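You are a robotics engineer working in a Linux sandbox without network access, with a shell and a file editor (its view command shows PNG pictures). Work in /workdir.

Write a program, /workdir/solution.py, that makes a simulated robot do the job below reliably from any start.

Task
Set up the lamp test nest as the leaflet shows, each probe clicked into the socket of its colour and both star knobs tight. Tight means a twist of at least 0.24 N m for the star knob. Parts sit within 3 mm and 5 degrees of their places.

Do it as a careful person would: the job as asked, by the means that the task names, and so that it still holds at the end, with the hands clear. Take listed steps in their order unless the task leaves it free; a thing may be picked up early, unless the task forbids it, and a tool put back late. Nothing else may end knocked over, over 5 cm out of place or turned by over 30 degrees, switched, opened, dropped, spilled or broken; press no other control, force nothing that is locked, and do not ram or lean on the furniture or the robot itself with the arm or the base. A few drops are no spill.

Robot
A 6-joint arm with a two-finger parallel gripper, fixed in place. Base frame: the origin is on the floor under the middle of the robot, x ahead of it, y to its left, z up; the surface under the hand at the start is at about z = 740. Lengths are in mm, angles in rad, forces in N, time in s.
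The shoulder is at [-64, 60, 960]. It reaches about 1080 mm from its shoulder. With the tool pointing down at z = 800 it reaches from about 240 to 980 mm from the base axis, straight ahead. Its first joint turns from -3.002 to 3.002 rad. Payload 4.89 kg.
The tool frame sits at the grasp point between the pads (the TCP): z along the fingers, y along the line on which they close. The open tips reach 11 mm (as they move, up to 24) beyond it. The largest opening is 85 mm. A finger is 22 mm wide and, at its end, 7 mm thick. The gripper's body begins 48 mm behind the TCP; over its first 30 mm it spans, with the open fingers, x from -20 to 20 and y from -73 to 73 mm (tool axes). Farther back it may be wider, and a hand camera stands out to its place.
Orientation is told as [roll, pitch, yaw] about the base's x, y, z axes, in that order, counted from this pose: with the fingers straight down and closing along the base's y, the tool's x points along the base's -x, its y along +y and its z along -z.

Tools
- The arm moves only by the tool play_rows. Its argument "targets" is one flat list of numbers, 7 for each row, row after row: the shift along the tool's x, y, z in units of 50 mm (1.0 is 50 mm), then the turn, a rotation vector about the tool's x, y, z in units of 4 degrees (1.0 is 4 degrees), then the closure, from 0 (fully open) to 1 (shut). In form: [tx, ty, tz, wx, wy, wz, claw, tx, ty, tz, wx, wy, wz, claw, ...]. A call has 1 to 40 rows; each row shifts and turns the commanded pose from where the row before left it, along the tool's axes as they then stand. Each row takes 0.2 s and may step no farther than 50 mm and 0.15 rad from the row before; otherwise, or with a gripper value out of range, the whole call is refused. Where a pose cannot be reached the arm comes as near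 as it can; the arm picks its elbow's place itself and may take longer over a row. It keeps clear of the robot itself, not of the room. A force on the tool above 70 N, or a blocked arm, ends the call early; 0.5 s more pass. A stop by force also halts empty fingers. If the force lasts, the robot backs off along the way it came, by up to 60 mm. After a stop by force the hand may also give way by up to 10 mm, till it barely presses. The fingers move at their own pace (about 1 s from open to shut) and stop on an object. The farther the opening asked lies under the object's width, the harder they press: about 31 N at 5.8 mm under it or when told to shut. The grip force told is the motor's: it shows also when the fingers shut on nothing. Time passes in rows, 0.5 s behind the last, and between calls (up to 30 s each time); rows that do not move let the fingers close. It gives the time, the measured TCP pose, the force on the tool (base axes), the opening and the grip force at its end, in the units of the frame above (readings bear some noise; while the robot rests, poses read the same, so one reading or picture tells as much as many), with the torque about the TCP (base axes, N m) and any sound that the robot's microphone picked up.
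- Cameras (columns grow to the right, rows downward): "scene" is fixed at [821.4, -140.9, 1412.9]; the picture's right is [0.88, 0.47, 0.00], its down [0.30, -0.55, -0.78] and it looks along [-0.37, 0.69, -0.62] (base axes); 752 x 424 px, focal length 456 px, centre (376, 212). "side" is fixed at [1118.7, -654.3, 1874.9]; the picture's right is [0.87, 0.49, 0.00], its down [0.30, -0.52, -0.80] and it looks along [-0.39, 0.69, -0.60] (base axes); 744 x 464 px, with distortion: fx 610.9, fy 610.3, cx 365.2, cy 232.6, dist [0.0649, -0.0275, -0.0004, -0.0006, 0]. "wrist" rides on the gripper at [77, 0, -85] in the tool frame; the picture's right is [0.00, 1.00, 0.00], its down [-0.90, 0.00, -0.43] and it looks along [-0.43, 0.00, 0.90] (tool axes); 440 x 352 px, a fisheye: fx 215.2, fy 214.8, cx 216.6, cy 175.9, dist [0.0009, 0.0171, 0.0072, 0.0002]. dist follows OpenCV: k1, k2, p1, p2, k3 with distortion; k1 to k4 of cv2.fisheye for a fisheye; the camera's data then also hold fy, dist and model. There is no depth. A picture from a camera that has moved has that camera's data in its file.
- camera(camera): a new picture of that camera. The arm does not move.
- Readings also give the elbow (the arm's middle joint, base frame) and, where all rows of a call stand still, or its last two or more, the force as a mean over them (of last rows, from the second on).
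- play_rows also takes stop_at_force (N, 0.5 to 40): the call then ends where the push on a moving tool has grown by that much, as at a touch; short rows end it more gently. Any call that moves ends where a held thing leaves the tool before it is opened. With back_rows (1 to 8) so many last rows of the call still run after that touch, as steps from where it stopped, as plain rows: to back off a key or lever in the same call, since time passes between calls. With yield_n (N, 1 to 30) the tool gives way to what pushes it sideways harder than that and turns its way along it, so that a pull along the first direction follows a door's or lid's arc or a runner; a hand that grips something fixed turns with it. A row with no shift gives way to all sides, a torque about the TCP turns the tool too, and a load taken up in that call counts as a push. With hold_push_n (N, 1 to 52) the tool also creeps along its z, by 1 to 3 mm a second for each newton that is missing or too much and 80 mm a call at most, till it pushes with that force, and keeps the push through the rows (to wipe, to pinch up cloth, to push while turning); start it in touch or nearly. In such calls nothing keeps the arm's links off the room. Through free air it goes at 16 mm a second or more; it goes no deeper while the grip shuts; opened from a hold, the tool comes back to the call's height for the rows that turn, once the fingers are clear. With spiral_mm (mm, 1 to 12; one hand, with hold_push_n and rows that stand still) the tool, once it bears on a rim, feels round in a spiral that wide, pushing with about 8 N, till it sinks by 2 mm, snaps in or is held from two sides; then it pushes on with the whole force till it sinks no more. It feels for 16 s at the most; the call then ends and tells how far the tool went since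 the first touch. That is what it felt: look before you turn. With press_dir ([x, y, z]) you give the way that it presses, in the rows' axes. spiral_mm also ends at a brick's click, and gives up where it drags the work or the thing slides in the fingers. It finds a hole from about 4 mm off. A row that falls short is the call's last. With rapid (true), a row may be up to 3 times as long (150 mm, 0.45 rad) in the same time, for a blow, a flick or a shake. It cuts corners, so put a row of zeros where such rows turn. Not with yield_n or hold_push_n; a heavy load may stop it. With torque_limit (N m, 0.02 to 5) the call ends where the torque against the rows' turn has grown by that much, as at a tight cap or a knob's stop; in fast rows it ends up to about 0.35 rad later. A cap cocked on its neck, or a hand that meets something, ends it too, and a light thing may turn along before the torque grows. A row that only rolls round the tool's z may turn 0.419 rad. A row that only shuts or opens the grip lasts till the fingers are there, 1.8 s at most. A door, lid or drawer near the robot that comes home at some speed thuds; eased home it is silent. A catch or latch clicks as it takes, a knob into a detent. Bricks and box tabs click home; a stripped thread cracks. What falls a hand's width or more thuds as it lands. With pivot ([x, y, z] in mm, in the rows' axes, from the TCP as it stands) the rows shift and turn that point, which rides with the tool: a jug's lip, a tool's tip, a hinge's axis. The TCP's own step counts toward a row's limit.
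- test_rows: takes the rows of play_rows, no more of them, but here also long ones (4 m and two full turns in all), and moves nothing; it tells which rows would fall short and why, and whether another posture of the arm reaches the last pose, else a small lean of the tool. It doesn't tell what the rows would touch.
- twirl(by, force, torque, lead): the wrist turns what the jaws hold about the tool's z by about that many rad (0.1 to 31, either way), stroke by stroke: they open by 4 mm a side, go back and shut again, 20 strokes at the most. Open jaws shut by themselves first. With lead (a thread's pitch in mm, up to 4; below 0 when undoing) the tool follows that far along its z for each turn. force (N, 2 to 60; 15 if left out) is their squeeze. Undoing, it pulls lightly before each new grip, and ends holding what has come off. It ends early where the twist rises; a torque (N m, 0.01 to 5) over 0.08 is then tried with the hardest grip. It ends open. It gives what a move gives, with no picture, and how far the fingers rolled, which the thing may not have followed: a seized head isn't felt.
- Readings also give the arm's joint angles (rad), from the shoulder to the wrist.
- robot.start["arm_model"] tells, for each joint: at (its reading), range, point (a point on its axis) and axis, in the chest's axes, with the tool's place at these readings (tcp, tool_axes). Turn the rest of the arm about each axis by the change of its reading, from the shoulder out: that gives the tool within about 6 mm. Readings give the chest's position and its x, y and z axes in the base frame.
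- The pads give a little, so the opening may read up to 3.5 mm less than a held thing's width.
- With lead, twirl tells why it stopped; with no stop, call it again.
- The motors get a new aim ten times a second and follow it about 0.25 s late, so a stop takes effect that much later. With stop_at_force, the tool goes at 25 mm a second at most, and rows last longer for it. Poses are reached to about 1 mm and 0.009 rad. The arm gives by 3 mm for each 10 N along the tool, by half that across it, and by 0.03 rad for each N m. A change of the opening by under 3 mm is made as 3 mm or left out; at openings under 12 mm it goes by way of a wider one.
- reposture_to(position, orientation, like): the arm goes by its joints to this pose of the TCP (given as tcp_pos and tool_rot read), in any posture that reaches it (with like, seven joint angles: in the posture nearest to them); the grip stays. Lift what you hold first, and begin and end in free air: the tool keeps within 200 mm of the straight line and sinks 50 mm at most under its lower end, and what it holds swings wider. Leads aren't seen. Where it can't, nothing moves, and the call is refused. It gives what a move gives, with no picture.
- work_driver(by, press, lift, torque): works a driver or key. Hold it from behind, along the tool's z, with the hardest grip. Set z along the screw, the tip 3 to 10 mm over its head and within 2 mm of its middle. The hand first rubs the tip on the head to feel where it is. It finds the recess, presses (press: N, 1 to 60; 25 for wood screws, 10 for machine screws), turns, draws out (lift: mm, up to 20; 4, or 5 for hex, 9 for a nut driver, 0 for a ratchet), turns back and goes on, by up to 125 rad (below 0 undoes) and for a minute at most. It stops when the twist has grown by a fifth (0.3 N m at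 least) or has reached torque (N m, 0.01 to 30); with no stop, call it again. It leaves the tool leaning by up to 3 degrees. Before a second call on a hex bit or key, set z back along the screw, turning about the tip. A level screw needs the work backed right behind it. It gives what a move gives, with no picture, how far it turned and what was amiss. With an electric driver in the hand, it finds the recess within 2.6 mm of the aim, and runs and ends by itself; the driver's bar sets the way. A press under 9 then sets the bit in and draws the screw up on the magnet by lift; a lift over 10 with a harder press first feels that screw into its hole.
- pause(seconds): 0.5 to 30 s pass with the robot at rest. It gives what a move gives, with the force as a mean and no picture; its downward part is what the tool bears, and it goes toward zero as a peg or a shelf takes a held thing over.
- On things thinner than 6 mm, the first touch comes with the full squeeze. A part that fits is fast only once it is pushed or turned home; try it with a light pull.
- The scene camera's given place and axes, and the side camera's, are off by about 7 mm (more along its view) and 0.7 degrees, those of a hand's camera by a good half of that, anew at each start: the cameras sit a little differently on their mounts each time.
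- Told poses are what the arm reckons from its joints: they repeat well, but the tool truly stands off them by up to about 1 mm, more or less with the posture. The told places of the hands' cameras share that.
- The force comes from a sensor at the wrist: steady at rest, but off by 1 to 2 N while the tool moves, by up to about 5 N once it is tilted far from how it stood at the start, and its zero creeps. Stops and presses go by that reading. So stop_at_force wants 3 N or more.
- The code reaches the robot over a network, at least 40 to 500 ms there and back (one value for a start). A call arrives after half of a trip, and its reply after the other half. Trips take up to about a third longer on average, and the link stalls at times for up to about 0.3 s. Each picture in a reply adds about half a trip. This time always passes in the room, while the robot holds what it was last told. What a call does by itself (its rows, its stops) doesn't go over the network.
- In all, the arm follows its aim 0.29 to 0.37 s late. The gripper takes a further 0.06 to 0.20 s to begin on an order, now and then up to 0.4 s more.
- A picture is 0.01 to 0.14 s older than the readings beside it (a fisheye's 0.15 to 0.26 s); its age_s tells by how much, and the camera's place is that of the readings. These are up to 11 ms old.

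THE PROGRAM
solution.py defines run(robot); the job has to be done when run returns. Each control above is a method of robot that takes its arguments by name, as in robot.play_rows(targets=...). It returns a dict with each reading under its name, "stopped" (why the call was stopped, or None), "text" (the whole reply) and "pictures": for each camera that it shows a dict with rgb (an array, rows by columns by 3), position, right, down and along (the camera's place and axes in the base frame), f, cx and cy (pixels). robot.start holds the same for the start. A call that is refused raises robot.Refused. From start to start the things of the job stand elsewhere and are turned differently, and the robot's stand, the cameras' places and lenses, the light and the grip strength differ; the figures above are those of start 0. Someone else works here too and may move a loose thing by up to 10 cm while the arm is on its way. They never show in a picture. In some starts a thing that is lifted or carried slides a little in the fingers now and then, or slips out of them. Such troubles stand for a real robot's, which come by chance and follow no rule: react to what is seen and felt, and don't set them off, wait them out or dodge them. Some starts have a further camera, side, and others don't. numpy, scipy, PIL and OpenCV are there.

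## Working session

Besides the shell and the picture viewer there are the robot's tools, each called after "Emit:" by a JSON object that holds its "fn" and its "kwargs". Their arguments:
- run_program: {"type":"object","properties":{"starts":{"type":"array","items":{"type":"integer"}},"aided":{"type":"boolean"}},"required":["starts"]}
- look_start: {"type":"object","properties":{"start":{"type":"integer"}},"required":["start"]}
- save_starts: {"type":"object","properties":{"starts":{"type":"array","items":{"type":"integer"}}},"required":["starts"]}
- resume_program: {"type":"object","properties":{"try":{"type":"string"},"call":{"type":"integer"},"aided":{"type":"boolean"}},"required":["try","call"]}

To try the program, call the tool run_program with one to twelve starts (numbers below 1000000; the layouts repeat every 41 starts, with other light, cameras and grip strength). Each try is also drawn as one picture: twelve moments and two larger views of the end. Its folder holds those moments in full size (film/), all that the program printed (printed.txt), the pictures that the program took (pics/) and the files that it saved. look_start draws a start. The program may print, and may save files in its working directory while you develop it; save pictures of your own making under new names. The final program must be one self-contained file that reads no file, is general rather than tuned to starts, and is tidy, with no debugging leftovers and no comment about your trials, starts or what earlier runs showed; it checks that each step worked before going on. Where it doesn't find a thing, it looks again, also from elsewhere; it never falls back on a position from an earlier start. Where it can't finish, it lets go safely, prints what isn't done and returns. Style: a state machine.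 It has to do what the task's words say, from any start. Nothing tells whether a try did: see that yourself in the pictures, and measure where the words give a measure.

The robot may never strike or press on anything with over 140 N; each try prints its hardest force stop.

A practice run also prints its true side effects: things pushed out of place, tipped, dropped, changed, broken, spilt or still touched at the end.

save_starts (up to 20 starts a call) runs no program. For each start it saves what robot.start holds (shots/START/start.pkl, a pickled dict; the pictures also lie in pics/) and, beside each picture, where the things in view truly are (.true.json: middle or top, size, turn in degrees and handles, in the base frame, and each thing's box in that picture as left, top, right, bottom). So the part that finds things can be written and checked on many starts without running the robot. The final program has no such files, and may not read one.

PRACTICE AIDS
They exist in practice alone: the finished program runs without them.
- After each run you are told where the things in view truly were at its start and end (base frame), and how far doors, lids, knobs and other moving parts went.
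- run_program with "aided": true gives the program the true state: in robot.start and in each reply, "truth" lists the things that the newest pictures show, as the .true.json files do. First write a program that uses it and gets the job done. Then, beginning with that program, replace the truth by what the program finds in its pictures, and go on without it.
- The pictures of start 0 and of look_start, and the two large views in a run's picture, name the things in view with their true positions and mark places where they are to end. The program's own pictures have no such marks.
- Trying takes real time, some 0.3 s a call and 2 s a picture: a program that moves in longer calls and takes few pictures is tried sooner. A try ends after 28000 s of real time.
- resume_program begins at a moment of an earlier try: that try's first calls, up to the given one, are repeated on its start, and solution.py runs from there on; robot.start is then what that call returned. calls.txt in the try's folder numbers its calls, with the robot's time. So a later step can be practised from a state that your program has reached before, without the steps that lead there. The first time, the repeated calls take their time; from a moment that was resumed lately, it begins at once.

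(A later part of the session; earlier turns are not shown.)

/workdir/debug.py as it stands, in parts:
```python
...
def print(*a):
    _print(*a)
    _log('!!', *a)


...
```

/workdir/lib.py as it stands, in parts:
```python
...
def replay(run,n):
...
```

```bash
cd /workdir; cat src/60_job.py
```

```text
# ---------------------------------------------------------------- the job

OVERVIEWS = [(-300, -110), (-290, 120), (0, 110), (290, 110), (310, -110), (0, -130)]
CLOSER_VIEWS = [(u, v * side) for side, u in zip((1, -1, 1, -1, 1), range(-440, 441, 220)) for v in (-230, -40, 150)]
PLATE_VIEWS = [(230, 0, 0), (210, 0, 20), (230, -90, 0), (240, 0, -22), (230, 90, 0), (250, 90, -20)]
BEFORE_PICK = (3, 3, 0.2, 0.003, 0.003, 0.08)
HELD_SIDE_ON = (0.3, 0.4, 2.5, 0.01, 0.05, 0.02)
HELD_END_ON = (1.5, 0.4, 0.2, 0.01, 0.02, 0.02)
STRADDLE = 8.0
PROBE_PUSHES = (14, 18, 22, 26, 30, 35, 41, 47, 52)
KNOB_TORQUE = 0.36
KNOB_LEAD = 1.25
MOST_TRIES = 8
MOST_SEARCHES = 4
MOST_SETBACKS = 40


def squared(hold, grip):
    """The part's pose in the tool's frame once the pads have centred it and turned it square."""
    across = hold.R @ grip.across
    R = spin(swing(across, Y * np.sign(across[1]))) @ hold.R
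    return Pose(hold(grip.centre) * [1, 0, 1] - R @ grip.centre, R)


class Job:
    """The state machine: each state does one step, checks it and returns the next state."""

    def __init__(self, robot):
        self.robot, self.arm, self.bench = robot, Arm(robot), Bench()
        self.planner = Planner(self.arm.kin, self.bench)
        self.mount = self.arm.pose.inv() @ View(robot.start["pictures"]["wrist"]).pose
        self.checked = set()
        self.tries, self.searches, self.setbacks = collections.Counter(), 0, 0
        self.seat = self.part = self.grasp = self.put = self.hold = self.onward = None

    def run(self):
        state = self.find_plate
        while state:
            DEBUG("state", state.__name__, self)
            try:
                state = state()
            except Exception as trouble:
                DEBUG("trouble", trouble)
                print(f"Setback in {state.__name__}: {trouble}")
                self.setbacks += 1
                state = None if state == self.finish else self.recover if self.setbacks < MOST_SETBACKS else self.finish
        undone = [seat for seat in self.bench.seats() if seat not in self.checked]
        for seat in undone:
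            print(f"Not done: the {seat.kind.name} at {seat.pose.p[0]:+.0f} mm along the plate")
        if not undone:
            print("The nest is set up.")

    # -- moving and looking

    def look(self):
        reply = self.robot.camera(camera="wrist")
        DEBUG("picture", reply, self)
        return View(reply["pictures"]["wrist"], self.arm.pose, self.arm.opening, self.mount)

    def go(self, goal):
        load = self.hold(self.part.kind.skin) if self.hold else None
        self.arm.move(*self.planner.route(self.arm.aim, self.arm.q, goal, self.arm.opening, load))

    def rise(self):
        self.arm.move(self.planner.overhead(self.arm.aim))

    def yaw(self):
        return self.arm.kin.split(self.arm.aim)[1]

    def plate_yaw(self):
        return bearing(self.bench.plate.pose.R[:, 1])

    def look_at(self, target, distance, yaw, sideways=(0,)):
        views = []
        for pose in self.planner.vantage(self.mount, target, distance, yaw, sideways):
            if views:
                self.arm.move(pose)
            else:
                self.go(pose)
            views.append(self.look())
        return views

    def look_over(self, places, distance, turn):
        targets = self.bench.plate.pose([[u, v, -PLATE_THICK] for u, v in places])
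        return [view for target in targets for view in self.look_at(target, distance, self.plate_yaw() + turn)]

    # -- the part in the hand

    def gripping(self):
        return max(self.grasp.grip.width - 4, 2) < self.arm.opening < self.grasp.grip.width + 3

    def sight_hold(self):
        """Measures how the part sits in the fingers now; gives the plate's pose as seen from here."""
        arm, bench = self.arm, self.bench
        if not self.gripping():
            raise Setback(f"the {self.part.kind.name} has left the fingers")
        views, held = [self.look()], Thing(self.part.kind, arm.pose @ self.hold)
        end_on = held.kind.turned and abs(unit(held.pose.p - views[0].pose.p)[2]) > 0.93
        held = fit(held, views, bench.things(), HELD_END_ON if end_on else HELD_SIDE_ON, 5, level_axes(arm.pose.R))
        DEBUG("fit", "hand", held, arm.pose @ self.hold, views, bench.things())
        self.hold = arm.pose.inv() @ held.pose
        return fit(bench.plate, views, [held, *bench.things(bench.plate)], ARM_ERROR, 3).pose

    def short_of_home(self):
        short = self.bench.home(self.seat).local(self.arm.pose(self.hold.p))[2]
        DEBUG("short", short)
        return short

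    def let_go(self):
        self.part.pose = self.arm.pose @ self.hold
        self.bench.loose.append(self.part)
        self.hold = None
        self.arm.set_opening(self.put.opening)
        self.arm.move(self.arm.aim.shifted(Z * 20), stride=7)
        self.rise()

    # -- states: getting to know the bench

    def find_plate(self):
        """Finds the plate in the fixed cameras' pictures, else by looking round with the wrist's."""
        self.arm.set_opening(FULL_OPENING)
        self.rise()
        fixed = [View(picture) for name, picture in self.robot.start["pictures"].items() if name != "wrist"]
        pose = None if self.setbacks else spot_plate(fixed, self.bench.level)
        for yaw in np.radians([45, 15, 75, -15, -45]):
            if pose is None:
                target = self.arm.kin.foot * [1, 1, 0] + heading(yaw) * 650 + Z * self.bench.level
                pose = spot_plate(self.look_at(target, 450, yaw), self.bench.level)
        if pose is None:
            raise Setback("the plate was not found")
        self.bench.plate = Thing(plate_kind(COLOURS), pose)
        return self.survey

    def survey(self):
        """Measures the plate, the wrist camera's mount, the leaflet and the loose things."""
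        bench = self.bench
        overviews = self.look_over(OVERVIEWS, 410, 0.4 * self.setbacks)
        bench.leaflet = spot_leaflet(overviews, bench.plate, bench.level)
        if not bench.leaflet:
            raise Setback("the leaflet was not found")
        views = []
        for distance, turn, lean in PLATE_VIEWS:
            pose = self.planner.gaze(self.mount, bench.plate.pose.p, distance, self.plate_yaw() + math.radians(turn), lean)
            if self.planner.sees_from(pose, self.mount, bench.plate.pose.p):
                self.go(pose)
                views.append(self.look())
        plate, mount = calibrate(views + overviews, bench.plate, self.mount)
        colours = socket_colours(views, plate.pose)
        plate = Thing(plate_kind(colours), plate.pose)
        DEBUG("plate", agreement(plate, views, [])[0], len(views), colours)
        if agreement(plate, views, [])[0] < 0.7:
            raise Setback("the plate's outline does not fit")
        self.mount, bench.steps = mount, leaflet_steps(colours)
        bench.plate, bench.level = plate, plate.pose.p[2] - PLATE_THICK
        bench.leaflet = spot_leaflet(overviews, plate, bench.level) or bench.leaflet
        bench.update(views + overviews, plate.pose.p, 750)
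        bench.map_room(views + overviews)
        return self.choose

    def search(self):
        """Looks the bench over again for a missing part, each time from other places."""
        self.searches += 1
        if self.searches > MOST_SEARCHES:
            print(f"No {self.seat.kind.name} was found.")
            return self.finish
        if self.searches == 1:
            views = self.look_over(OVERVIEWS, 330, 0.0)
        else:
            views = self.look_over(CLOSER_VIEWS, 240, (0.9, -0.9, 0.0)[self.searches % 3])
        self.bench.update(views, self.bench.plate.pose.p, 750)
        return self.choose

    # -- states: one part after the other

    def choose(self):
        """The next seat of the leaflet's present step and a part for it; what lies on the plate goes first."""
        bench = self.bench
        step = next((step for step in bench.steps if not self.checked.issuperset(step)), None)
        if step is None:
            return self.finish
        empty = [seat for seat in step if seat not in bench.seated]
        if not empty:
            return self.check

        def rank(pair):
            seat, part = pair
            on_plate = bench.plate.distance(part.pose.p[None] * [1, 1, 0] + Z * (bench.level + 8), 1) < 0
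            way = span(part.pose.p, bench.home(seat).p)
            return (self.tries[part], not on_plate, not bench.stands_in(part, seat), self.tries[seat] // 2,
                    empty.index(seat) + way / 400)

        pairs = [(seat, part) for seat in empty for part in bench.loose if part.kind is seat.kind]
        if not pairs:
            self.seat = empty[0]
            return self.search
        self.seat, self.part = min(pairs, key=rank)
        self.searches = 0
        return self.inspect if self.tries[self.seat] < MOST_TRIES else self.finish

    def inspect(self):
        """Measures the part and its neighbours from close by."""
        centre = self.part.pose.p
        views = self.look_at(centre, 190, self.yaw() + 0.8 * self.tries[self.seat], (-45, 45))
        if not views:
            raise Setback(f"the {self.part.kind.name} can't be looked at")
        self.bench.update(views, centre, 150)
        if self.part not in self.bench.loose or span(self.part.pose.p, centre) > 30:
            print(f"The {self.part.kind.name} is not where it was.")
            self.tries[self.seat] += 0.5
            return self.choose
        return self.plan

    def plan(self):
        """Takes the part straight to its seat; one that lies cramped or askew is first laid on a free spot."""
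        part, tries = self.part, self.tries[self.seat]
        if part.kind in PROBES.values() and self.bench.stands_in(part, self.seat) and tries % 3 < 2:
            return self.push_in
        askew = min(abs(rest.R[2, 2] - part.pose.R[2, 2]) for rest in part.kind.rests) > 0.06
        for least in (0.8, -1.5):
            direct = self.planner.to_seat(part, self.seat, least)
            cost = direct[0].cost + 3 * askew if direct else math.inf
            aside = self.planner.aside(part, least) if cost > 3.2 else None
            if aside and (not direct or aside[0].cost < cost - 1 and tries < 4):
                (self.grasp, self.put), self.onward = aside, self.lay_aside
                return self.pick
            if direct:
                (self.grasp, self.put), self.onward = direct, self.bring
                return self.pick
        self.tries[part] += 1
        raise Setback(f"there is no way to take the {part.kind.name}")

    def pick(self):
        """Sees from just above that the part is still there, and grips it."""
        arm, bench, part, grasp = self.arm, self.bench, self.part, self.grasp
        arm.set_opening(grasp.opening)
        self.go(grasp.pose.shifted(Z * max(bench.level + 58 - lowest_pad(grasp.pose, grasp.grip.width), 35)))
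        views, others = [self.look()], bench.things(part)
        seen = fit(Thing(part.kind, grasp.part), views, others, BEFORE_PICK, 5)
        DEBUG("fit", "pick", seen, grasp.part, views, others)
        if agreement(seen, views, others)[0] < 0.35 or span(seen.pose.p, grasp.part.p) > 5:
            raise Setback(f"the {part.kind.name} is no longer where it was")
        goal = seen.pose @ grasp.part.inv() @ grasp.pose
        arm.move(goal.at_height(arm.aim.p[2]))
        if arm.feel(goal, 5):
            if arm.pose.p[2] - goal.p[2] > 3:
                raise Setback("the fingers met something on their way down")
            arm.follow([arm.aim.shifted(Z)])
        arm.set_opening(0)
        if not self.gripping():
            raise Setback(f"the fingers closed to {arm.opening} mm, not on the {part.kind.name}")
        self.hold = squared(arm.pose.inv() @ seen.pose, grasp.grip)
        bench.loose.remove(part)
        if self.onward == self.bring and part.kind not in PROBES.values() and bench.stands_in(part, self.seat) \
                and self.tries[self.seat] % 3 < 2:
            return self.drive_home
        return self.onward

    def lay_aside(self):
        """Sets the part down on a free spot, to be taken up better."""
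        goal = self.put.part @ self.hold.inv()
        self.go(goal.shifted(Z * 25))
        if not self.gripping():
            raise Setback(f"the {self.part.kind.name} has left the fingers")
        self.arm.feel(goal.shifted(-Z * 3), 4, 3)
        self.let_go()
        self.tries[self.seat] += 0.5
        return self.inspect

    def bring(self):
        """Holds the part over its seat, sets it right by sight and lowers it in."""
        arm, seat = self.arm, self.seat
        self.go((self.put.part @ self.hold.inv()).shifted(Z * (seat.lead_in + 10)))
        low, high = seat.caught
        for spiral in (3, 5):
            plate = self.sight_hold()
            goal = plate @ self.bench.plate.pose.inv() @ self.put.part @ self.hold.inv()
            arm.heard = ""
            arm.move(goal.shifted(Z * (seat.lead_in + 7)))
            arm.feel(goal.shifted(-Z * 2), 5, 2)
            self.sight_hold()
            if self.short_of_home() > high:
                arm.press(-Z, 10, spiral_mm=spiral)
                self.sight_hold()
            if low <= self.short_of_home() <= high or arm.clicked():
                return self.drive_home
            print(f"The {seat.kind.name} has not found its seat.")
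            arm.move(arm.aim.shifted(Z * (seat.lead_in + 10 - self.short_of_home())), stride=7)
        raise Setback(f"the {seat.kind.name} won't go in")

    def drive_home(self):
        """Presses the part down in its seat and lets go of it."""
        arm, kind = self.arm, self.seat.kind
        if kind is KNOB:
            return self.tighten
        arm.press(-Z, 12)
        for force in (24, 36):
            if kind in (POST, JAW) and self.short_of_home() > 1.5:
                arm.press(-Z, force, yield_n=2)
        arm.press(-Z, 3, 0.6)
        DEBUG("pressed", round(self.short_of_home(), 1))
        self.let_go()
        return self.note_seated if kind in (POST, JAW) or arm.clicked() else self.push_in

    def push_in(self):
        """Presses a probe straight down on its shoulders till it clicks, a fingertip on each side of its tip."""
        arm, home = self.arm, self.bench.home(self.seat)
        goal = Pose(home([0, 0, 15 + tip_reach(STRADDLE)]), hand(self.plate_yaw()))
        arm.set_opening(STRADDLE)
        self.go(goal.shifted(Z * 20))
        arm.heard = ""
        if not arm.feel(goal.shifted(-Z * 4), 4, 2):
            raise Setback(f"the {self.part.kind.name} does not stand in its socket")
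        DEBUG("touch", round(arm.pose.p[2] - goal.p[2], 1))
        for force in PROBE_PUSHES:
            if not arm.clicked():
                arm.press(-Z, force, yield_n=1)
        arm.press(-Z, 3, 0.6)
        short = arm.pose.p[2] - goal.p[2]
        DEBUG("touch", round(short, 1))
        arm.set_opening(STRADDLE + 8)
        arm.move(arm.aim.shifted(Z * 20), stride=7)
        self.rise()
        if not arm.clicked() and short > 1.5:
            raise Setback(f"the {self.part.kind.name} does not click")
        return self.note_seated

    def tighten(self):
        """Screws the star knob down till the twist is well over what counts as tight."""
        tight = any(self.arm.twirl(25.0, KNOB_TORQUE, KNOB_LEAD) for _ in range(3))
        DEBUG("twirled", round(self.short_of_home(), 1))
        self.put = self.put._replace(opening=max(self.arm.opening, self.grasp.grip.width + 5))
        self.let_go()
        if not tight:
            raise Setback("the star knob does not tighten")
        return self.note_seated

    def note_seated(self):
        self.part.pose = self.bench.home(self.seat)
        self.bench.loose.remove(self.part)
        self.bench.seated[self.seat] = self.part
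        return self.choose

    def check(self):
        """Measures the parts put in so far, from up to three sides; one that is not right counts as loose again."""
        bench = self.bench
        clamped = any(seat.kind is KNOB for seat in bench.seated)
        doubtful, views = [seat for seat in bench.seated if not (seat.kind is JAW and clamped)], []
        for turn in (0.0, 0.9, -0.9):
            if doubtful:
                views += self.look_at(bench.plate.pose.p, 200, self.plate_yaw() + turn, (-80, 0, 80))
                doubtful = [seat for seat in doubtful
                            if not views or not bench.sits_right(seat, views, 4 if seat in self.checked else 2.6)]
        if not views:
            raise Setback("the plate can't be looked at")
        for seat in doubtful:
            print(f"The {seat.kind.name} does not sit right.")
            self.tries[seat] += 1
            bench.loose.append(bench.seated.pop(seat))
        self.checked = set(bench.seated)
        return self.choose

    # -- states: trouble and the end

    def recover(self):
        """Lays aside what is still held, else frees the hand and looks for what was lost."""
        if not self.bench.chart:
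            return self.find_plate if self.setbacks < 4 else self.finish
        self.tries[self.seat] += 1
        if self.hold:
            self.arm.follow([self.arm.aim] * 4)
        if self.hold and self.gripping():
            self.rise()
            kind, spots, others = self.part.kind, self.planner.free_spots(None)[:3], self.bench.things()
            held = self.grasp._replace(pose=self.arm.pose, part=self.arm.pose @ self.hold)
            puts = (self.planner.put_aside(held, kind, rest, spots, others) for rest in resting_order(kind))
            self.put = next(filter(None, puts), None)
            return self.lay_aside if self.put and self.tries[self.seat] < MOST_TRIES + 2 else self.finish
        lost, self.hold = self.hold, None
        if self.arm.closure == 1:
            self.arm.set_opening(max(self.grasp.opening, self.arm.opening + 5))
        self.rise()
        if lost:
            below = self.arm.pose.at_height(self.bench.level).p
            self.bench.update(self.look_at(below, 260, self.yaw(), (-60, 60)), below, 260)
        return self.choose

    def finish(self):
        """Sets down anything still held, and takes the hand clear."""
        if self.hold and self.gripping():
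            self.arm.feel(self.arm.aim.at_height(self.bench.level + 10), 4)
            self.arm.set_opening(self.grasp.opening)
        self.hold = None
        self.rise()
        self.arm.move(self.arm.aim.shifted(Z * 60))
        return None


def run(robot):
    Job(robot).run()
```

```bash
cd /workdir; cat lib.py debug.py t12.py h4.py summ.py; cat e4.py
```

```text
import glob,pickle
for _f in sorted(glob.glob('/workdir/src/*.py')): exec(compile(open(_f).read(),_f,'exec'))
STD={'stopped','text','time','tcp_pos','tool_rot','force','moment','opening','grasp_force','joint angles','elbow','chest position','chest axes',"joints allow a turn about the tool's z of",'mean force','pictures','truth'}
def rep(a,n,full=False):
    r=a.reply
    print(n,r['time'],r['tcp_pos'],r['tool_rot'],'F',r['force'],'M',r['moment'],'o',r['opening'],r['grasp_force'],(r['stopped'] or '')[:150],{k:str(v)[:200] for k,v in r.items() if k not in STD and not k.startswith('stopped')})
def snap(a,name,cam='wrist'):
    r=a.robot.camera(camera=cam)
    pickle.dump(dict(pic=r['pictures'][cam],reply={k:v for k,v in a.reply.items() if k!='pictures'},truth=r.get('truth')),open(name+'.pkl','wb'))
def draw(im,view,shapes,pose,col=(0,255,255),sc=1,off=(0,0)):
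    for s in shapes:
        q=(view.polygon(pose(s.corners))-off+.5)*sc-.5
        cv2.polylines(im,[np.round(q*16).astype(np.int32)],True,col,1,cv2.LINE_AA,4)
def big(view,sc=2,box=None,g=.75):
    im=np.uint8(255*np.clip(view.rgb[:,:,::-1]/255,0,1)**g)
    if box is not None:
        im=cv2.copyMakeBorder(im,300,300,300,300,0)[box[1]+300:box[3]+300,box[0]+300:box[2]+300]
    return cv2.resize(im,None,fx=sc,fy=sc,interpolation=cv2.INTER_CUBIC)
def toolpose(r): return Pose(r['tcp_pos'],Rotation.from_euler('xyz',r['tool_rot']).as_matrix()@FINGERS_DOWN)
def sheet(ims,cols,f='/workdir/v/a.png'):
    h=max(i.shape[0] for i in ims);w=max(i.shape[1] for i in ims)
    ims=[np.pad(i,((0,h-i.shape[0]+2),(0,w-i.shape[1]+2),(0,0))) for i in ims]
    while len(ims)%cols: ims.append(ims[0]*0)
    cv2.imwrite(f,np.vstack([np.hstack(ims[i:i+cols]) for i in range(0,len(ims),cols)]))
def load(f,mount=None):
    d=pickle.load(open(f,'rb'))
    if 'reply' in d: v=View(d['pic'],toolpose(d['reply']),d['reply']['opening'],mount)
    else: v=View(d['pic'],toolpose(dict(tcp_pos=d['tcp'],tool_rot=d['rot'])),85,mount)
    v.truth=d.get('truth'); return v
def draw(im,view,thing,col=(0,255,255),sc=1,off=(0,0),all=False):
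    t=np.arange(6)[:,None]/6
    for s in thing.solids:
        if not s.paint and not all: continue
        c=thing.pose(s.corners); ring=c[view.rim(c)][:,None]
        q=(view.project(ring[:-1]*(1-t)+ring[1:]*t)-off+.5)*sc-.5
        cv2.polylines(im,[np.round(q*16).astype(np.int32)],True,col,1,cv2.LINE_AA,4)
def crop(view,thing,others=(),half=None,size=300,lines=True):
    c=view.project(thing.pose.p)[0]; half=half or int(thing.kind.radius*view.scale(thing.pose.p)*1.3+4)
    c=np.clip(c,-100,540); half=min(half,190)
    b=[int(c[0])-half,int(c[1])-half,int(c[0])+half,int(c[1])+half]; sc=size/(2*half)
    im=big(view,sc,b)
    if lines:
        draw(im,view,thing,(0,255,255),sc,b[:2],True)
        for p in (Trace(view,thing,others,2).pixels-b[:2]+.5)*sc-.5: cv2.circle(im,tuple(np.round(p).astype(int)),1,(255,0,255),-1)
    return im
def DEBUG(*a): pass
np.set_printoptions(suppress=True,precision=2,linewidth=170)
M0=Pose([77,0,-85],Rotation.from_matrix(np.array([[0,1,0],[-.9,0,-.43],[-.43,0,.9]]).T).as_matrix())
TN={'blue probe':'blue test probe','yellow probe':'yellow test probe','green probe':'green test probe'}
def compare(things,truth):
    out=[]
    for t in things:
        c=[x for x in truth if x['name']==TN.get(t.kind.name,t.kind.name)]
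        if not c: out.append(t.kind.name+' ?'); continue
        x=min(c,key=lambda x:span(x['centre'],t.pose.p)); p=t.pose.p
        if t.kind in RACKS: p=t.pose([0,0,12.5])
        if t.kind is LEAFLET: p=t.pose([0,96.5,132.5])
        tilt=math.degrees(math.acos(np.clip(t.pose.R[2,2],-1,1)))
        out.append('%s d=%s tilt %.0f/%d'%(t.kind.name,(p-x['centre']).round(1),tilt,x['tilt'])+(' yaw %.1f'%((math.degrees(bearing(t.pose.R[:,0]))-x['yaw']+180)%360-180) if not t.kind.turned else ''))
    return out
KINDS={k.name:k for k in LOOSE_KINDS}; KINDS['leaflet']=LEAFLET; KINDS['plate']=plate_kind(COLOURS)
def replay(run,n):
    d=pickle.load(open('/workdir/runs/%s/v%03d.pkl'%(run,n),'rb'))
    v=View(d['pic'],toolpose(d['reply']),d['reply']['opening'],Pose(*d['mount']))
    b=Bench(); b.level=d['bench']['level']
    for name,p,R,seated in d['bench']['things']:
        t=Thing(KINDS[name],Pose(p,R))
        if name=='plate': b.plate=t
        elif name=='leaflet': b.leaflet=t
        elif seated: b.seated[min(b.seats(),key=lambda s:np.linalg.norm(b.home(s).p-t.pose.p))]=t
        else: b.loose.append(t)
    held=d['hold'] and Thing(KINDS[d['hold'][0]],v.tool@Pose(*d['hold'][1:]))
    v.truth=d.get('truth'); v.d=d
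    return v,b,held
def world(run,n):
    v,b,h=replay(run,n); m=Pose(*v.d['mount'])
    vs=[replay(run,i)[0] for i in range(1,12)]
    for x in vs: x.pose=x.tool@m
    b.map_room(vs); s=int(run.split('start')[1])%41
    return b,Planner(Kinematics(pickle.load(open('/workdir/shots/%d/start.pkl'%s,'rb'))),b),m
def topview(b,things,centre,half=70,size=280,extra=()):
    im=np.full((size,size,3),60,np.uint8); sc=size/(2*half); P=b.plate.pose
    for t,col in [(t,(200,200,200)) for t in b.things()]+[(t,(0,255,255)) for t in things]+[(t,(255,120,0)) for t in extra]:
        for s in t.kind.solids[:4] if t.kind.name=='fingers' else t.kind.solids:
            q=(P.local(t.pose(s.corners))-P.local(centre))[:,:2]*[sc,-sc]+size/2
            cv2.polylines(im,[cv2.convexHull(np.round(q).astype(np.int32))],True,col,1,cv2.LINE_AA)
    return im


# ---- development log
import pickle, time, sys
_D = dict(n=0, t=time.process_time(), w=time.time())
np.set_printoptions(suppress=True, precision=1, linewidth=200)
_print = print


def print(*a):
    _print(*a)
    _log('!!', *a)


def _log(*a):
    with open('log.txt', 'a') as f:
        _print(*a, file=f)


def _bench(b):
    return dict(level=b.level, things=[(t.kind.name, t.pose.p, t.pose.R, t in b.seated.values()) for t in b.things()])


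def DEBUG(what, *a):
    if what == 'reply':
        r = a[0]
        if r['stopped'] or 'heard' in r or 'mean force' in r and abs(r['mean force'][2]) > 8:
            _log('     r', r['time'], r['tcp_pos'], 'F', r['force'], 'M', r['moment'], 'o', r['opening'], r['grasp_force'], (r['stopped'] or '')[:70], {k: r[k] for k in ('heard', 'the tool went since the first touch', 'fingers rolled') if k in r})
        _D['reply'] = r
    elif what == 'state':
        j = a[1]
        extra = ''
        if a[0] == 'pick':
            g, p = j.grasp, j.put
            extra = 'at %s tilt %.0f | grasp c%.1f lean %.0f o%.0f w%.0f | put c%.1f lean %.0f o%.0f %s' % (j.part.pose.p, 180 - lean_of(j.part.pose.R), g.cost, lean_of(g.pose.R), g.opening, g.grip.width, p.cost, lean_of(p.pose.R), p.opening, j.onward.__name__)
        _log('%s %s t=%.0f cpu=%.0f wall=%.0f' % (a[0].upper(), j.part.kind.name if j.part else '', _D['reply']['time'], time.process_time() - _D['t'], time.time() - _D['w']), extra)
    elif what == 'picture':
        j = a[1]
        _D['n'] += 1
        _D['truth'] = a[0].get('truth')
        pickle.dump(dict(pic=a[0]['pictures']['wrist'], truth=_D['truth'], reply={k: v for k, v in j.arm.reply.items() if k not in ('pictures', 'arm_model')}, mount=(j.mount.p, j.mount.R), bench=_bench(j.bench), hold=j.hold and (j.part.kind.name, j.hold.p, j.hold.R)), open('v%03d.pkl' % _D['n'], 'wb'))
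    elif what == 'fit':
        name, th, before, views, others = a
        _log('   fit %s %s #%d d=%s rot=%s agree %.2f vis %.2f' % (name, th.kind.name, _D['n'], th.pose.p - before.p, np.degrees(rotvec_of(th.pose.R @ before.R.T)), *agreement(th, views, others)))
        c = [t for t in _D['truth'] or [] if t['name'].replace(' test', '') == th.kind.name]
        if c and name in ('hand', 'pick'):
            t = min(c, key=lambda t: np.linalg.norm(t['centre'] - th.pose.p))
            A = level_axes(views[0].tool.R)
            _log('   truth', name, th.kind.name, 'true-expected', (t['centre'] - before.p) @ A, 'true-fit', (t['centre'] - th.pose.p) @ A, 'tilt', t['tilt'], 'fit %.1f exp %.1f' % (180 - lean_of(th.pose.R), 180 - lean_of(before.R)), 'yaw', t['yaw'], 'fit %.1f' % math.degrees(bearing(th.pose.R[:, 0])))
    elif what == 'trouble':
        if not isinstance(a[0], Setback):
            import traceback
            _log(traceback.format_exc())
    elif what == 'short':
        if abs(a[0] - _D.get('short', 99)) > .05:
            _log('   short %.1f' % a[0])
        _D['short'] = a[0]
    elif what == 'rated':
        if a[1]:
            _log('      rated #%d' % _D['n'], a[0], [(float(x), y) for x, y in sorted(a[1], reverse=True)[:4]])
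    else:
        _log('  ', what, *a)
from lib import *
ims=[]
def show(run,n,name,half=32):
    v,b,h=replay(run,n); t=[t for t in b.loose if name in t.kind.name][0]
    c=v.project(t.pose.p)[0].astype(int); bx=[c[0]-half,c[1]-half,c[0]+half,c[1]+half]; sc=300/(2*half)
    ims.append(big(v,sc,bx)); ims.append(crop(v,t,b.things(t),half))
    m=np.dstack([v.shows('white'),v.shows('mat'),v.shows('black')])[bx[1]:bx[3],bx[0]:bx[2]]
    ims.append(cv2.resize(np.uint8(m*255),(300,300),interpolation=0))
    s=np.uint8(np.clip(v.hsv[1][bx[1]:bx[3],bx[0]:bx[2]]*500,0,255)); ims.append(cv2.resize(np.dstack([s]*3),(300,300),interpolation=0))
    print(agreement(t,[v],b.things(t)), v.rgb[c[1],c[0]-22:c[0]+24:3].round().astype(int).tolist())
show('020_start1046',87,'knob'); show('020_start1046',88,'knob'); show('020_start1046',85,'knob')
sheet(ims,4)
from lib import *
import sys,re
# usage: run:n[:name]
ims=[]
for a in sys.argv[1:]:
    run,n,*name=a.split(':'); v,b,h=replay(run,int(n))
    if name:
        t=h if name[0]=='hand' else min([t for t in b.loose+list(b.seated.values()) if name[0] in t.kind.name],key=lambda t:np.linalg.norm(v.project(t.pose.p)[0]-[216,140]))
        c=v.project(t.pose.p)[0].astype(int); half=int(name[1]) if len(name)>1 else 70; bx=[c[0]-half,c[1]-half,c[0]+half,c[1]+half]; sc=210/half
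        im=big(v,sc,bx); ims.append(im.copy())
        for o in b.loose+list(b.seated.values())+([h] if h else []): draw(im,v,o,(0,255,255),sc,bx[:2],True)
    else:
        im=big(v,1.45)
        for o in b.loose+([h] if h else []): draw(im,v,o,(0,255,255),1.45,(0,0),True)
    ims.append(im)
sheet(ims,2 if len(ims)<=4 or not name else 4)
import sys,glob,re
for d in sorted(sum((glob.glob('/workdir/runs/%s*'%a) for a in sys.argv[1:] if not a.startswith('-')),[]),key=lambda d:(d.split('/')[-1][:3],int(d.split('start')[-1].split('_')[0]))):
    try: L=open(d+'/log.txt').read().splitlines()
    except Exception: print(d,'no log'); continue
    st=[l for l in L if re.match('[A-Z_]+ ',l)]
    n=lambda s:sum(l.startswith(s) for l in st)
    snaps=[re.search(r'F \[.*?, .*?, (.*?)\]',l).group(1) for l in L if "'snap'" in l]
    last=[l for l in L if 'fit check' in l][-9:]
    dz=[float(re.search(r'd=\[(.*?)\]',l).group(1).split()[2]) for l in last]
    print(d.split('/')[-1],st[-1].split('t=')[0].split()[0],'t='+st[-1].split('t=')[1].strip(),'| aside',n('LAY_ASIDE'),'search',n('SEARCH'),'recover',n('RECOVER'),'spirals',sum('first touch' in l for l in L),'| snaps',snaps,'| dz',dz)
    for i,l in enumerate(L):
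        if l.startswith('!!') or ("'heard'" in l and "'snap'" not in l) or 'left the tool' in l or 'Traceback' in l: print('    %d:'%i,l.strip()[:200])
    p=open(d+'/printed.txt').read()
    if 'Traceback' in p: print(p[p.index('Traceback'):][-900:])
import sys
def scramble(j, chains, far=True):
    """Development only: lays parts down in their rare poses and takes pictures of them."""
    global resting_order
    normal = resting_order
    for kind, index, rests in chains:
        parts = [t for t in j.bench.loose if t.kind is kind]
        if len(parts) <= index: continue
        j.part = parts[index]; j.seat = next(s for s in j.bench.seats() if s.kind is kind)
        try:
            j.inspect()
            for rest in rests:
                resting_order = lambda k: [rest]
                pair = j.planner.aside(j.part, 0.8)
                resting_order = normal
                if not pair: _log('!! no pair', kind.name); break
                (j.grasp, j.put), j.onward = pair, j.lay_aside
                DEBUG('state', 'pick', j)
                j.pick(); j.lay_aside()
                for dist, turn in ((190, 0), (190, 1.2), (260, -0.7))[:3 if far else 1]:
                    views = j.look_at(j.part.pose.p, dist, j.yaw() + turn, (-45, 45))
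                    r = j.bench.recognise(kind, j.part.pose.p, views, j.bench.things(j.part))
                    _log('   sample', kind.name, _D['n'], round(j.part.pose.R[2, 2], 1), r and r[0])
        except Setback as e:
            resting_order = normal
            _log('!! scramble', e); j.recover()
    j.tries.clear()


def run(robot):
    j = Job(robot); j.find_plate(); j.survey()
    scramble(j, [(KNOB, 0, [KNOB.rests[1]]), (KNOB, 1, [KNOB.rests[1], KNOB.rests[2]]), (POST, 0, [POST.rests[1], POST.rests[2]]),
                 (JAW, 0, [JAW.rests[2]]), (JAW, 1, [JAW.rest(tipped(-100))])])
    _log('   final views', _D['n'] + 1)
    j.look_over(OVERVIEWS, 330, 0.0)
```

```bash
cd /workdir; ls runs | tr '\n' ' '; echo; head -40 runs/020_start1048/log.txt; python3 - <<'E'
from lib import *
v,b,h=replay('020_start1048',3)
for t in v.truth: print(t)
E
```

```text
002_start1 005_start0 006_start0 007_start0 008_start0 009_start0 010_start41 011_start0 011_start123 011_start164 011_start205 011_start246 011_start287 011_start328 011_start82 012_start1 012_start10 012_start19 012_start27 012_start3 012_start5 012_start7 012_start8 013_start0 014_start1 014_start10 014_start7 014_start8 015_start1 016_start1 016_start19 016_start2 016_start24 016_start27 016_start36 016_start7 016_start8 017_start2 018_start1 019_start1029 019_start1031 019_start1034 019_start1036 019_start1037 019_start1038 019_start1039 019_start1040 019_start1041 019_start1042 019_start1043 019_start24 020_start1045 020_start1046 020_start1047 020_start1048 020_start1050 020_start1051 020_start1053 020_start1054 020_start1055 020_start1056 020_start1057 020_start1058 021_start1025 021_start1028 021_start1059 021_start1060 021_start1062 021_start1063 021_start1064 021_start1065 
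FIND_PLATE  t=0 cpu=0 wall=0 
SURVEY  t=3 cpu=2 wall=3 
   plate 0.9875662942169944 6 ['blue', 'yellow', 'green']
      rated #12 probe rack [(0.78, 1.0), (0.78, 1.0)]
      rated #12 probe rack [(0.63, 1.0), (0.63, 1.0)]
      rated #12 probe rack [(-1236.35, 1.0), (-1236.35, 1.0)]
      rated #12 probe rack [(0.37, 1.0), (0.37, 1.0)]
      rated #12 probe rack [(0.37, 1.0), (0.37, 1.0)]
      rated #12 probe rack [(0.43, 1.0), (0.43, 1.0)]
      rated #12 probe rack [(0.2, 1.0), (0.2, 1.0)]
      rated #12 probe rack [(0.15, 1.0), (0.15, 1.0)]
      rated #12 probe rack [(0.39, 1.0), (0.39, 1.0)]
      rated #12 probe rack [(0.25, 1.0), (0.25, 1.0)]
      rated #12 probe rack [(0.36, 1.0), (0.36, 1.0)]
   found probe rack 0.7759660710293637
      rated #12 post rack [(0.81, 1.0), (0.81, 1.0)]
      rated #12 post rack [(-903.18, 1.0), (-903.18, 1.0)]
      rated #12 post rack [(-1007.04, 1.0), (-1007.04, 1.0)]
      rated #12 post rack [(0.34, 1.0), (0.34, 1.0)]
      rated #12 post rack [(0.52, 1.0), (0.52, 1.0)]
      rated #12 post rack [(0.33, 1.0), (0.33, 1.0)]
      rated #12 post rack [(0.95, 1.0), (0.95, 1.0)]
      rated #12 post rack [(0.35, 1.0), (0.35, 1.0)]
      rated #12 post rack [(0.17, 1.0), (0.17, 1.0)]
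      rated #12 post rack [(0.43, 1.0), (0.43, 1.0)]
      rated #12 post rack [(0.58, 1.0), (0.58, 1.0)]
      rated #12 post rack [(0.38, 1.0), (0.38, 1.0)]
      rated #12 post rack [(0.37, 1.0), (0.37, 1.0)]
      rated #12 post rack [(0.44, 1.0), (0.44, 1.0)]
   found post rack 0.9515585085981866
      rated #12 nest jaw [(0.89, 1.0), (0.38, 1.0), (0.25, 0.0), (0.02, -0.86)]
      rated #12 nest jaw [(0.87, 1.0), (0.45, 1.0), (0.32, -0.0), (0.3, -0.86)]
   found nest jaw 0.8895439659910258
      rated #12 nest jaw [(0.87, 1.0), (0.45, 1.0), (0.32, -0.0), (0.3, -0.86)]
   found nest jaw 0.8747949438275215
      rated #12 star knob [(0.91, 1.0), (0.7, -0.0), (0.66, 0.0)]
      rated #12 star knob [(0.22, 1.0), (0.14, -0.0), (0.04, 0.0), (-0.01, -1.0)]
      rated #12 star knob [(0.85, 1.0), (0.78, 0.0), (0.73, -0.0), (0.45, -1.0)]
      rated #12 star knob [(0.08, 1.0), (-230.13, 0.0), (-230.3, -0.0)]
      rated #12 star knob [(0.06, 1.0), (-212.44, -0.0), (-225.42, -0.0)]
{'name': 'rest post', 'centre': [319.0, 801.0, 759.0], 'size': [20.0, 20.0, 38.0], 'yaw': -73.0, 'tilt': 0, 'foot_top_z': [740.0, 778.0]}
{'name': 'nest jaw', 'centre': [750.0, 487.0, 765.0], 'size': [80.0, 44.0, 50.0], 'yaw': -105.0, 'tilt': 0, 'foot_top_z': [740.0, 790.0]}
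{'name': 'rest post', 'centre': [236.0, 631.0, 759.0], 'size': [20.0, 20.0, 38.0], 'yaw': -127.0, 'tilt': 0, 'foot_top_z': [740.0, 778.0]}
{'name': 'nest jaw', 'centre': [754.0, 234.0, 765.0], 'size': [80.0, 44.0, 50.0], 'yaw': 116.0, 'tilt': 0, 'foot_top_z': [740.0, 790.0]}
{'name': 'blue test probe', 'centre': [550.0, 706.0, 747.0], 'size': [14.0, 14.0, 42.0], 'yaw': 46.0, 'tilt': 90, 'foot_top_z': [740.0, 754.0]}
{'name': 'yellow test probe', 'centre': [521.0, 410.0, 747.0], 'size': [14.0, 14.0, 42.0], 'yaw': 12.0, 'tilt': 90, 'foot_top_z': [740.0, 754.0]}
{'name': 'green test probe', 'centre': [295.0, 832.0, 747.0], 'size': [14.0, 14.0, 42.0], 'yaw': -138.0, 'tilt': 90, 'foot_top_z': [740.0, 754.0]}
{'name': 'star knob', 'centre': [507.0, 330.0, 751.0], 'size': [34.0, 34.0, 23.0], 'yaw': 101.0, 'tilt': 0, 'foot_top_z': [740.0, 763.0]}
{'name': 'star knob', 'centre': [934.0, 172.0, 751.0], 'size': [34.0, 34.0, 23.0], 'yaw': 7.0, 'tilt': 0, 'foot_top_z': [740.0, 763.0]}
{'name': 'leaflet', 'centre': [805.0, 693.0, 873.0], 'size': [420.0, 193.0, 265.0], 'yaw': -49.0, 'tilt': 0, 'foot_top_z': [740.0, 1005.0]}
{'name': 'probe rack', 'centre': [406.0, 683.0, 752.0], 'size': [40.0, 140.0, 25.0], 'yaw': -45.0, 'tilt': 0, 'foot_top_z': [740.0, 765.0]}
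```

```bash
cd /workdir; cat src/50_plan.py
```

```text
# ---------------------------------------------------------------- planning

CRUISE = 130.0
ABOVE_ALL = 310.0
ROOMY = 4.0
GAZE = np.array([-0.26, 0.0, 0.966])

# pose: the tool's; part: the part's; opening: the fingers' on the way to or from the part.
Grasp = collections.namedtuple("Grasp", "cost pose part opening grip")


@functools.lru_cache(maxsize=None)
def hand_skin(opening):
    """Points on the fingers' ends, and on the rest of the hand."""
    solids = fingers(opening).solids
    return (np.vstack([solid.skin(3.5) for solid in solids[:4]]),
            np.vstack([solid.skin(8) for solid in solids[4:]] + wrist_skin()))


@functools.lru_cache(maxsize=None)
def wrist_skin():
    return [solid.skin(13) for solid in WRIST]


@functools.lru_cache(maxsize=None)
def pad_corners(width):
    return np.vstack([solid.corners for opening in (width, width + 9) for solid in fingers(round(opening)).solids[:2]])


def lowest_pad(pose, width):
    """How low the pads come while they close on that width."""
    return pose(pad_corners(width))[:, 2].min()


def lets_go(pose, width, level, most_lean):
    """Whether a hand in that pose can set a part down: leaning little, with level fingers that stay over the level."""
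    return lean_of(pose.R) < most_lean and abs(pose.R[2, 1]) < 0.3 and lowest_pad(pose, width) > level - 3


def approaches(thing, grip):
    """Tool axes that could take the thing by that grip, each with its cost."""
    axis = thing.pose.R[:, 2]
    if not thing.kind.turned or grip.across[2]:
        lines = [(0, thing.pose.R @ grip.across)]
    elif abs(axis[2]) > 0.9:
        lines = [(0, unit(np.cross(axis, heading(yaw)))) for yaw in np.radians(np.arange(0, 180, 15))]
    else:
        lines = [(abs(roll) / 10, spin(axis * math.radians(roll)) @ unit(np.cross(axis, Z))) for roll in (0, -7, 7, -15, 15)]
    for cost, closing in lines:
        if abs(closing[2]) < 0.6:
            for lean in (0, -12, 12, -24, 24, -35, 35, -45, 45, -55, 55):
                along = spin(closing * math.radians(lean)) @ unit(closing * closing[2] - Z)
                for y in (closing, -closing):
                    yield cost + abs(lean) / 50, np.array([np.cross(y, along), y, along]).T


def facing(thing, R):
    """The thing's pose; a turned part's is rolled about its axis till its y lies along the tool's y or x."""
    if not thing.kind.turned:
        return thing.pose
    axis = thing.pose.R[:, 2]
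    side = R[:, 1] if abs(R[:, 1] @ axis) < 0.7 else R[:, 0]
    x = unit(np.cross(side, axis))
    return Pose(thing.pose.p, np.array([x, np.cross(axis, x), axis]).T)


class Planner:
    """Chooses grasps, places and ways that the arm reaches and that touch nothing else."""

    def __init__(self, kin, bench):
        self.kin, self.bench = kin, bench

    def clearance(self, pose, opening, things, load=None):
        """The room round the hand and its load, told up to ROOMY; all but the fingers' ends count as stouter."""
        bench, least = self.bench, ROOMY
        tips, rest = (pose(points) for points in hand_skin(round(opening)))
        if tips[:, 2].min() < bench.level + 0.2:
            return -ROOMY
        for points, stout in [(tips, 0), (rest, 4)] + ([(pose(load), 2)] if load is not None else []):
            low, high = points.min(0), points.max(0)
            for thing in things:
                extra = stout + 5 * (thing is bench.leaflet)
                if np.linalg.norm(thing.pose.p - thing.pose.p.clip(low, high)) < thing.kind.radius + least + extra:
                    least = thing.distance(points, least + extra) - extra
            if bench.room is not None and low[2] < bench.level + 90:
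                least = min(least, bench.room[bench.chart.cells(points[points[:, 2] < bench.level + 90])].min() - 5)
        return min(least, rest[:, 2].min() - bench.level - 3)

    def posture(self, pose, q=None):
        """Joint angles for the pose, if the arm's links are then clear of the bench and the leaflet."""
        q = self.kin.solve(pose, q)
        if q is None:
            return None
        links, leaflet = self.kin.links(q), self.bench.leaflet
        clear = links[:, 2].min() > self.bench.level + 120 and (not leaflet or leaflet.distance(links, 71) > 70)
        return q if clear else None

    def overhead(self, pose):
        height = self.bench.level + (CRUISE if self.bench.leaflet else ABOVE_ALL)
        return pose.at_height(max(pose.p[2], height))

    def reaches(self, pose):
        q = self.posture(pose)
        return q is not None and self.posture(self.overhead(pose), q) is not None

    def route(self, start, q, goal, opening, load=None):
        """Stations from start to goal: straight up, across by a free way, straight down."""
        up, over = self.overhead(start), self.overhead(goal)
        hub = self.bench.plate.pose([0, -170, 0]) if self.bench.plate else self.kin.tool.p

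        def toward_hub(pose, share):
            return pose.shifted((hub - pose.p) * [share, share, 0])

        def high(pose):
            return toward_hub(pose, 0.5).at_height(self.bench.level + ABOVE_ALL + 40)

        for vias in ([], [toward_hub(up, 0.5)], [toward_hub(over, 0.5)], [toward_hub(up, 0.5), toward_hub(over, 0.5)],
                     [toward_hub(up, 1), toward_hub(over, 1)], [high(up), high(over)]):
            if self.passes([up, *vias, over], q, opening, load):
                return [up, *vias, over, goal]
        raise Setback("no free way was found")

    def passes(self, stations, q, opening, load):
        for a, b in zip(stations, stations[1:]):
            for pose in self.kin.between(a, b, 30, 0.2):
                q = self.posture(pose, q)
                if q is None or self.clearance(pose, opening, self.bench.things(), load) < 0:
                    return False
        return True

    def gaze(self, mount, target, distance, yaw, lean):
        R = hand(yaw, math.radians(lean))
        return Pose(target - R @ (mount.p + GAZE * distance), R)

    def sees_from(self, pose, mount, target):
        """Whether the hand can stand there and has a free line of sight to the target."""
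        eye, things = pose(mount.p), self.bench.things()
        depth = cast(eye, unit(target - eye)[None], things).depth[0]
        return depth > np.linalg.norm(target - eye) - 70 and self.reaches(pose) and self.clearance(pose, 85, things) >= ROOMY

    def vantage(self, mount, target, distance, yaw, sideways=(0,)):
        """Poses side by side that look steeply down on the target, turned as little as may be from the yaw."""
        options = [(abs(turn) / 90 + abs(lean + 10) / 12, turn, lean)
                   for turn in range(-150, 181, 30) for lean in (-10, -25, 5, 20, 35)]
        for _, turn, lean in sorted(options):
            middle = self.gaze(mount, target, distance, yaw + math.radians(turn), lean)
            poses = [middle.shifted(middle.R[:, 1] * side) for side in sideways]
            if all(self.sees_from(pose, mount, target) for pose in poses):
                return poses
        return []

    def grasps(self, thing):
        """Every grasp that would hold the thing, whatever stands round it, the best first."""
        found = []
        floor = max(self.bench.level, thing.pose(thing.kind.corners)[:, 2].min() - 0.5)
        lying = thing.kind.turned and abs(thing.pose.R[2, 2]) <= 0.9
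        shifts, backs = (range(-15, 16, 3), (0, 2.5)) if lying else ((0,), (0, 2.5, 6))
        for grip in GRIPS[thing.kind]:
            tip = tip_reach(grip.width)
            for cost, R in approaches(thing, grip):
                part = facing(thing, R)
                centre, contacts = part(grip.centre), part(grip.contacts)
                sideways = unit(np.cross(R[:, 1], Z)) if grip.across[2] else part.R[:, 2]
                for shift in shifts:
                    deep = Pose(centre + sideways * shift - R[:, 2] * (tip - grip.bite), R)
                    lift = max(0, floor + 1.2 - lowest_pad(deep, grip.width))
                    for back in backs:
                        pose = deep.shifted(Z * lift - R[:, 2] * back)
                        x, _, z = pose.local(contacts).T
                        held = (np.abs(x) < 10) & (z < tip - 2) & (z > tip - 37)
                        if held.sum() >= 5:
                            off_centre = np.linalg.norm(contacts[held].mean(0) - centre)
                            weak = 6 / held.sum() + off_centre / 10 + back / 5 + abs(shift) / 30
                            found.append(Grasp(grip.cost + cost + weak, pose, part, None, grip))
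        return sorted(found, key=first)

    def with_room(self, grasp, kind, others, least):
        """The grasp with the opening that leaves most room, dearer if that is little; None if it can't be made."""
        x, y, z = grasp.pose.local(grasp.part(kind.skin)).T
        between_pads = (np.abs(x) < 12) & (z < tip_reach(grasp.grip.width) + 1) & (z > -12)
        if (np.abs(y[between_pads]) > grasp.grip.width / 2 + 2.5).any():
            return None
        room = self.clearance(grasp.pose, grasp.grip.width, others)
        if room < least or not self.reaches(grasp.pose):
            return None
        options = []
        for gap in (7, 4.5, 2.5):
            opening, things = grasp.grip.width + 2 * gap, [*others, Thing(kind, grasp.part)]
            options.append((min(room, *(self.clearance(grasp.pose.shifted(Z * up), opening, things) for up in (0, 14))), gap))
            if options[-1][0] >= room:
                break
        room, gap = max(options)
        cost = grasp.cost + 3 * (1 - room / ROOMY) ** 2
        return grasp._replace(cost=cost, opening=grasp.grip.width + 2 * gap) if room >= least else None

    def best_put(self, grasp, kind, places, most_lean, others):
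        """The best of some (cost, place) for the part that the grasp holds."""
        tool, best = grasp.part.inv() @ grasp.pose, None
        puts = []
        for cost, place in places:
            pose = place @ tool
            if lets_go(pose, grasp.grip.width, self.bench.level, most_lean):
                lift = Z * max(self.bench.level + 0.8 - lowest_pad(pose, grasp.grip.width), 0)
                roll = abs(self.kin.split(pose)[1] - self.kin.ahead(pose))
                cost += (lean_of(pose.R) / 40) ** 2 + (roll / 4) ** 2
                puts.append(Grasp(cost, pose.shifted(lift), place.shifted(lift), None, grasp.grip))
        for put in sorted(puts, key=first):
            if best and put.cost > best.cost - 0.2:
                break
            put = self.with_room(put, kind, others, 0.3)
            if put and (not best or put.cost < best.cost):
                best = put
        return best

    def best_pair(self, thing, put_for, fits, least):
        """The cheapest grasp of the thing that fits and that put_for finds a put for, as (grasp, put)."""
        others, best, lowest, tries = self.bench.things(thing), None, math.inf, 0
        for grasp in filter(fits, self.grasps(thing)):
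            if grasp.cost > lowest - 0.2 or tries > 12:
                break
            grasp = self.with_room(grasp, thing.kind, others, least)
            if grasp and grasp.cost < lowest:
                tries += 1
                put = put_for(grasp)
                if put and grasp.cost + put.cost / 2 < lowest:
                    best, lowest = (grasp, put), grasp.cost + put.cost / 2
        return best

    def to_seat(self, thing, seat, least):
        """A grasp and a put that take the thing straight to its seat."""
        home, others = self.bench.home(seat), self.bench.things(thing)
        rolls = np.radians(np.arange(0, 360, 15)) if thing.kind.turned else [0]
        places = [(0, home @ Pose(np.zeros(3), spin(Z * roll))) for roll in rolls]

        def fits(grasp):
            return grasp.grip.seats and lean_of(grasp.part.R.T @ grasp.pose.R) < seat.lean

        return self.best_pair(thing, lambda grasp: self.best_put(grasp, thing.kind, places, seat.lean + 1, others), fits, least)

    def free_spots(self, but):
        """Places on the mat that are well within reach and far from everything, the best first."""
        bench = self.bench
        spots = bench.plate.pose([[u, v, 0] for u in range(-360, 361, 40) for v in range(-380, 200, 40)])
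        spots[:, 2] = bench.level
        cells, rated = bench.chart.cells(spots), []
        for spot, room, mat in zip(spots, bench.room[cells], bench.mat[cells]):
            room = min(room, *(thing.distance(spot[None] + 8 * Z, 110) for thing in bench.things(but)))
            if mat and room > 55:
                cost = (110 - room) / 20 + abs(span(spot, self.kin.foot) - 560) / 100 + span(spot, bench.plate.pose.p) / 500
                rated.append((cost, spot))
        return [spot for _, spot in sorted(rated, key=first)]

    def put_aside(self, grasp, kind, rest, spots, others):
        """A put that lays the grasp's part on a free spot, so turned that it is easy to take up again."""
        places = []
        for order, spot in enumerate(spots):
            for yaw in np.radians(np.arange(0, 360, 30)):
                for roll in ((0, math.pi) if kind.turned else (0,)):
                    R = spin(Z * yaw) @ rest.R @ spin(Z * roll)
                    outward = heading(bearing(spot - self.kin.foot) - 0.6)
                    awkward = np.linalg.norm(R[:2, 2]) * (1 - R[:, 2] @ outward)
                    places.append((0.3 * order + awkward, Pose(spot + rest.p, R)))
        return self.best_put(grasp, kind, places, 57, others)

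    def aside(self, thing, least):
        """A grasp and a put that take the thing to a free spot, as near to upright as one move allows."""
        kind, others, spots = thing.kind, self.bench.things(thing), self.free_spots(thing)[:3]
        for rest in resting_order(kind):
            def fits(grasp):
                tool = grasp.part.inv() @ grasp.pose
                return any(lets_go(rest @ Pose(np.zeros(3), spin(Z * roll)) @ tool, grasp.grip.width, 0, 56)
                           for roll in {0, math.pi * kind.turned})

            pair = self.best_pair(thing, lambda grasp: self.put_aside(grasp, kind, rest, spots, others), fits, least)
            if pair:
                return pair
        return None


def resting_order(kind):
    """The poses in which a part may be laid aside, the best first. A probe or a post is laid, as it could topple."""
    if kind is JAW:
        return [*kind.rests[:2], kind.rest(tipped(112)), *kind.rests[2:]]
    if kind is POST:
        return [kind.rests[1], kind.rests[0], kind.rests[2]]
    return kind.rests if kind is KNOB else kind.rests[:1]
```

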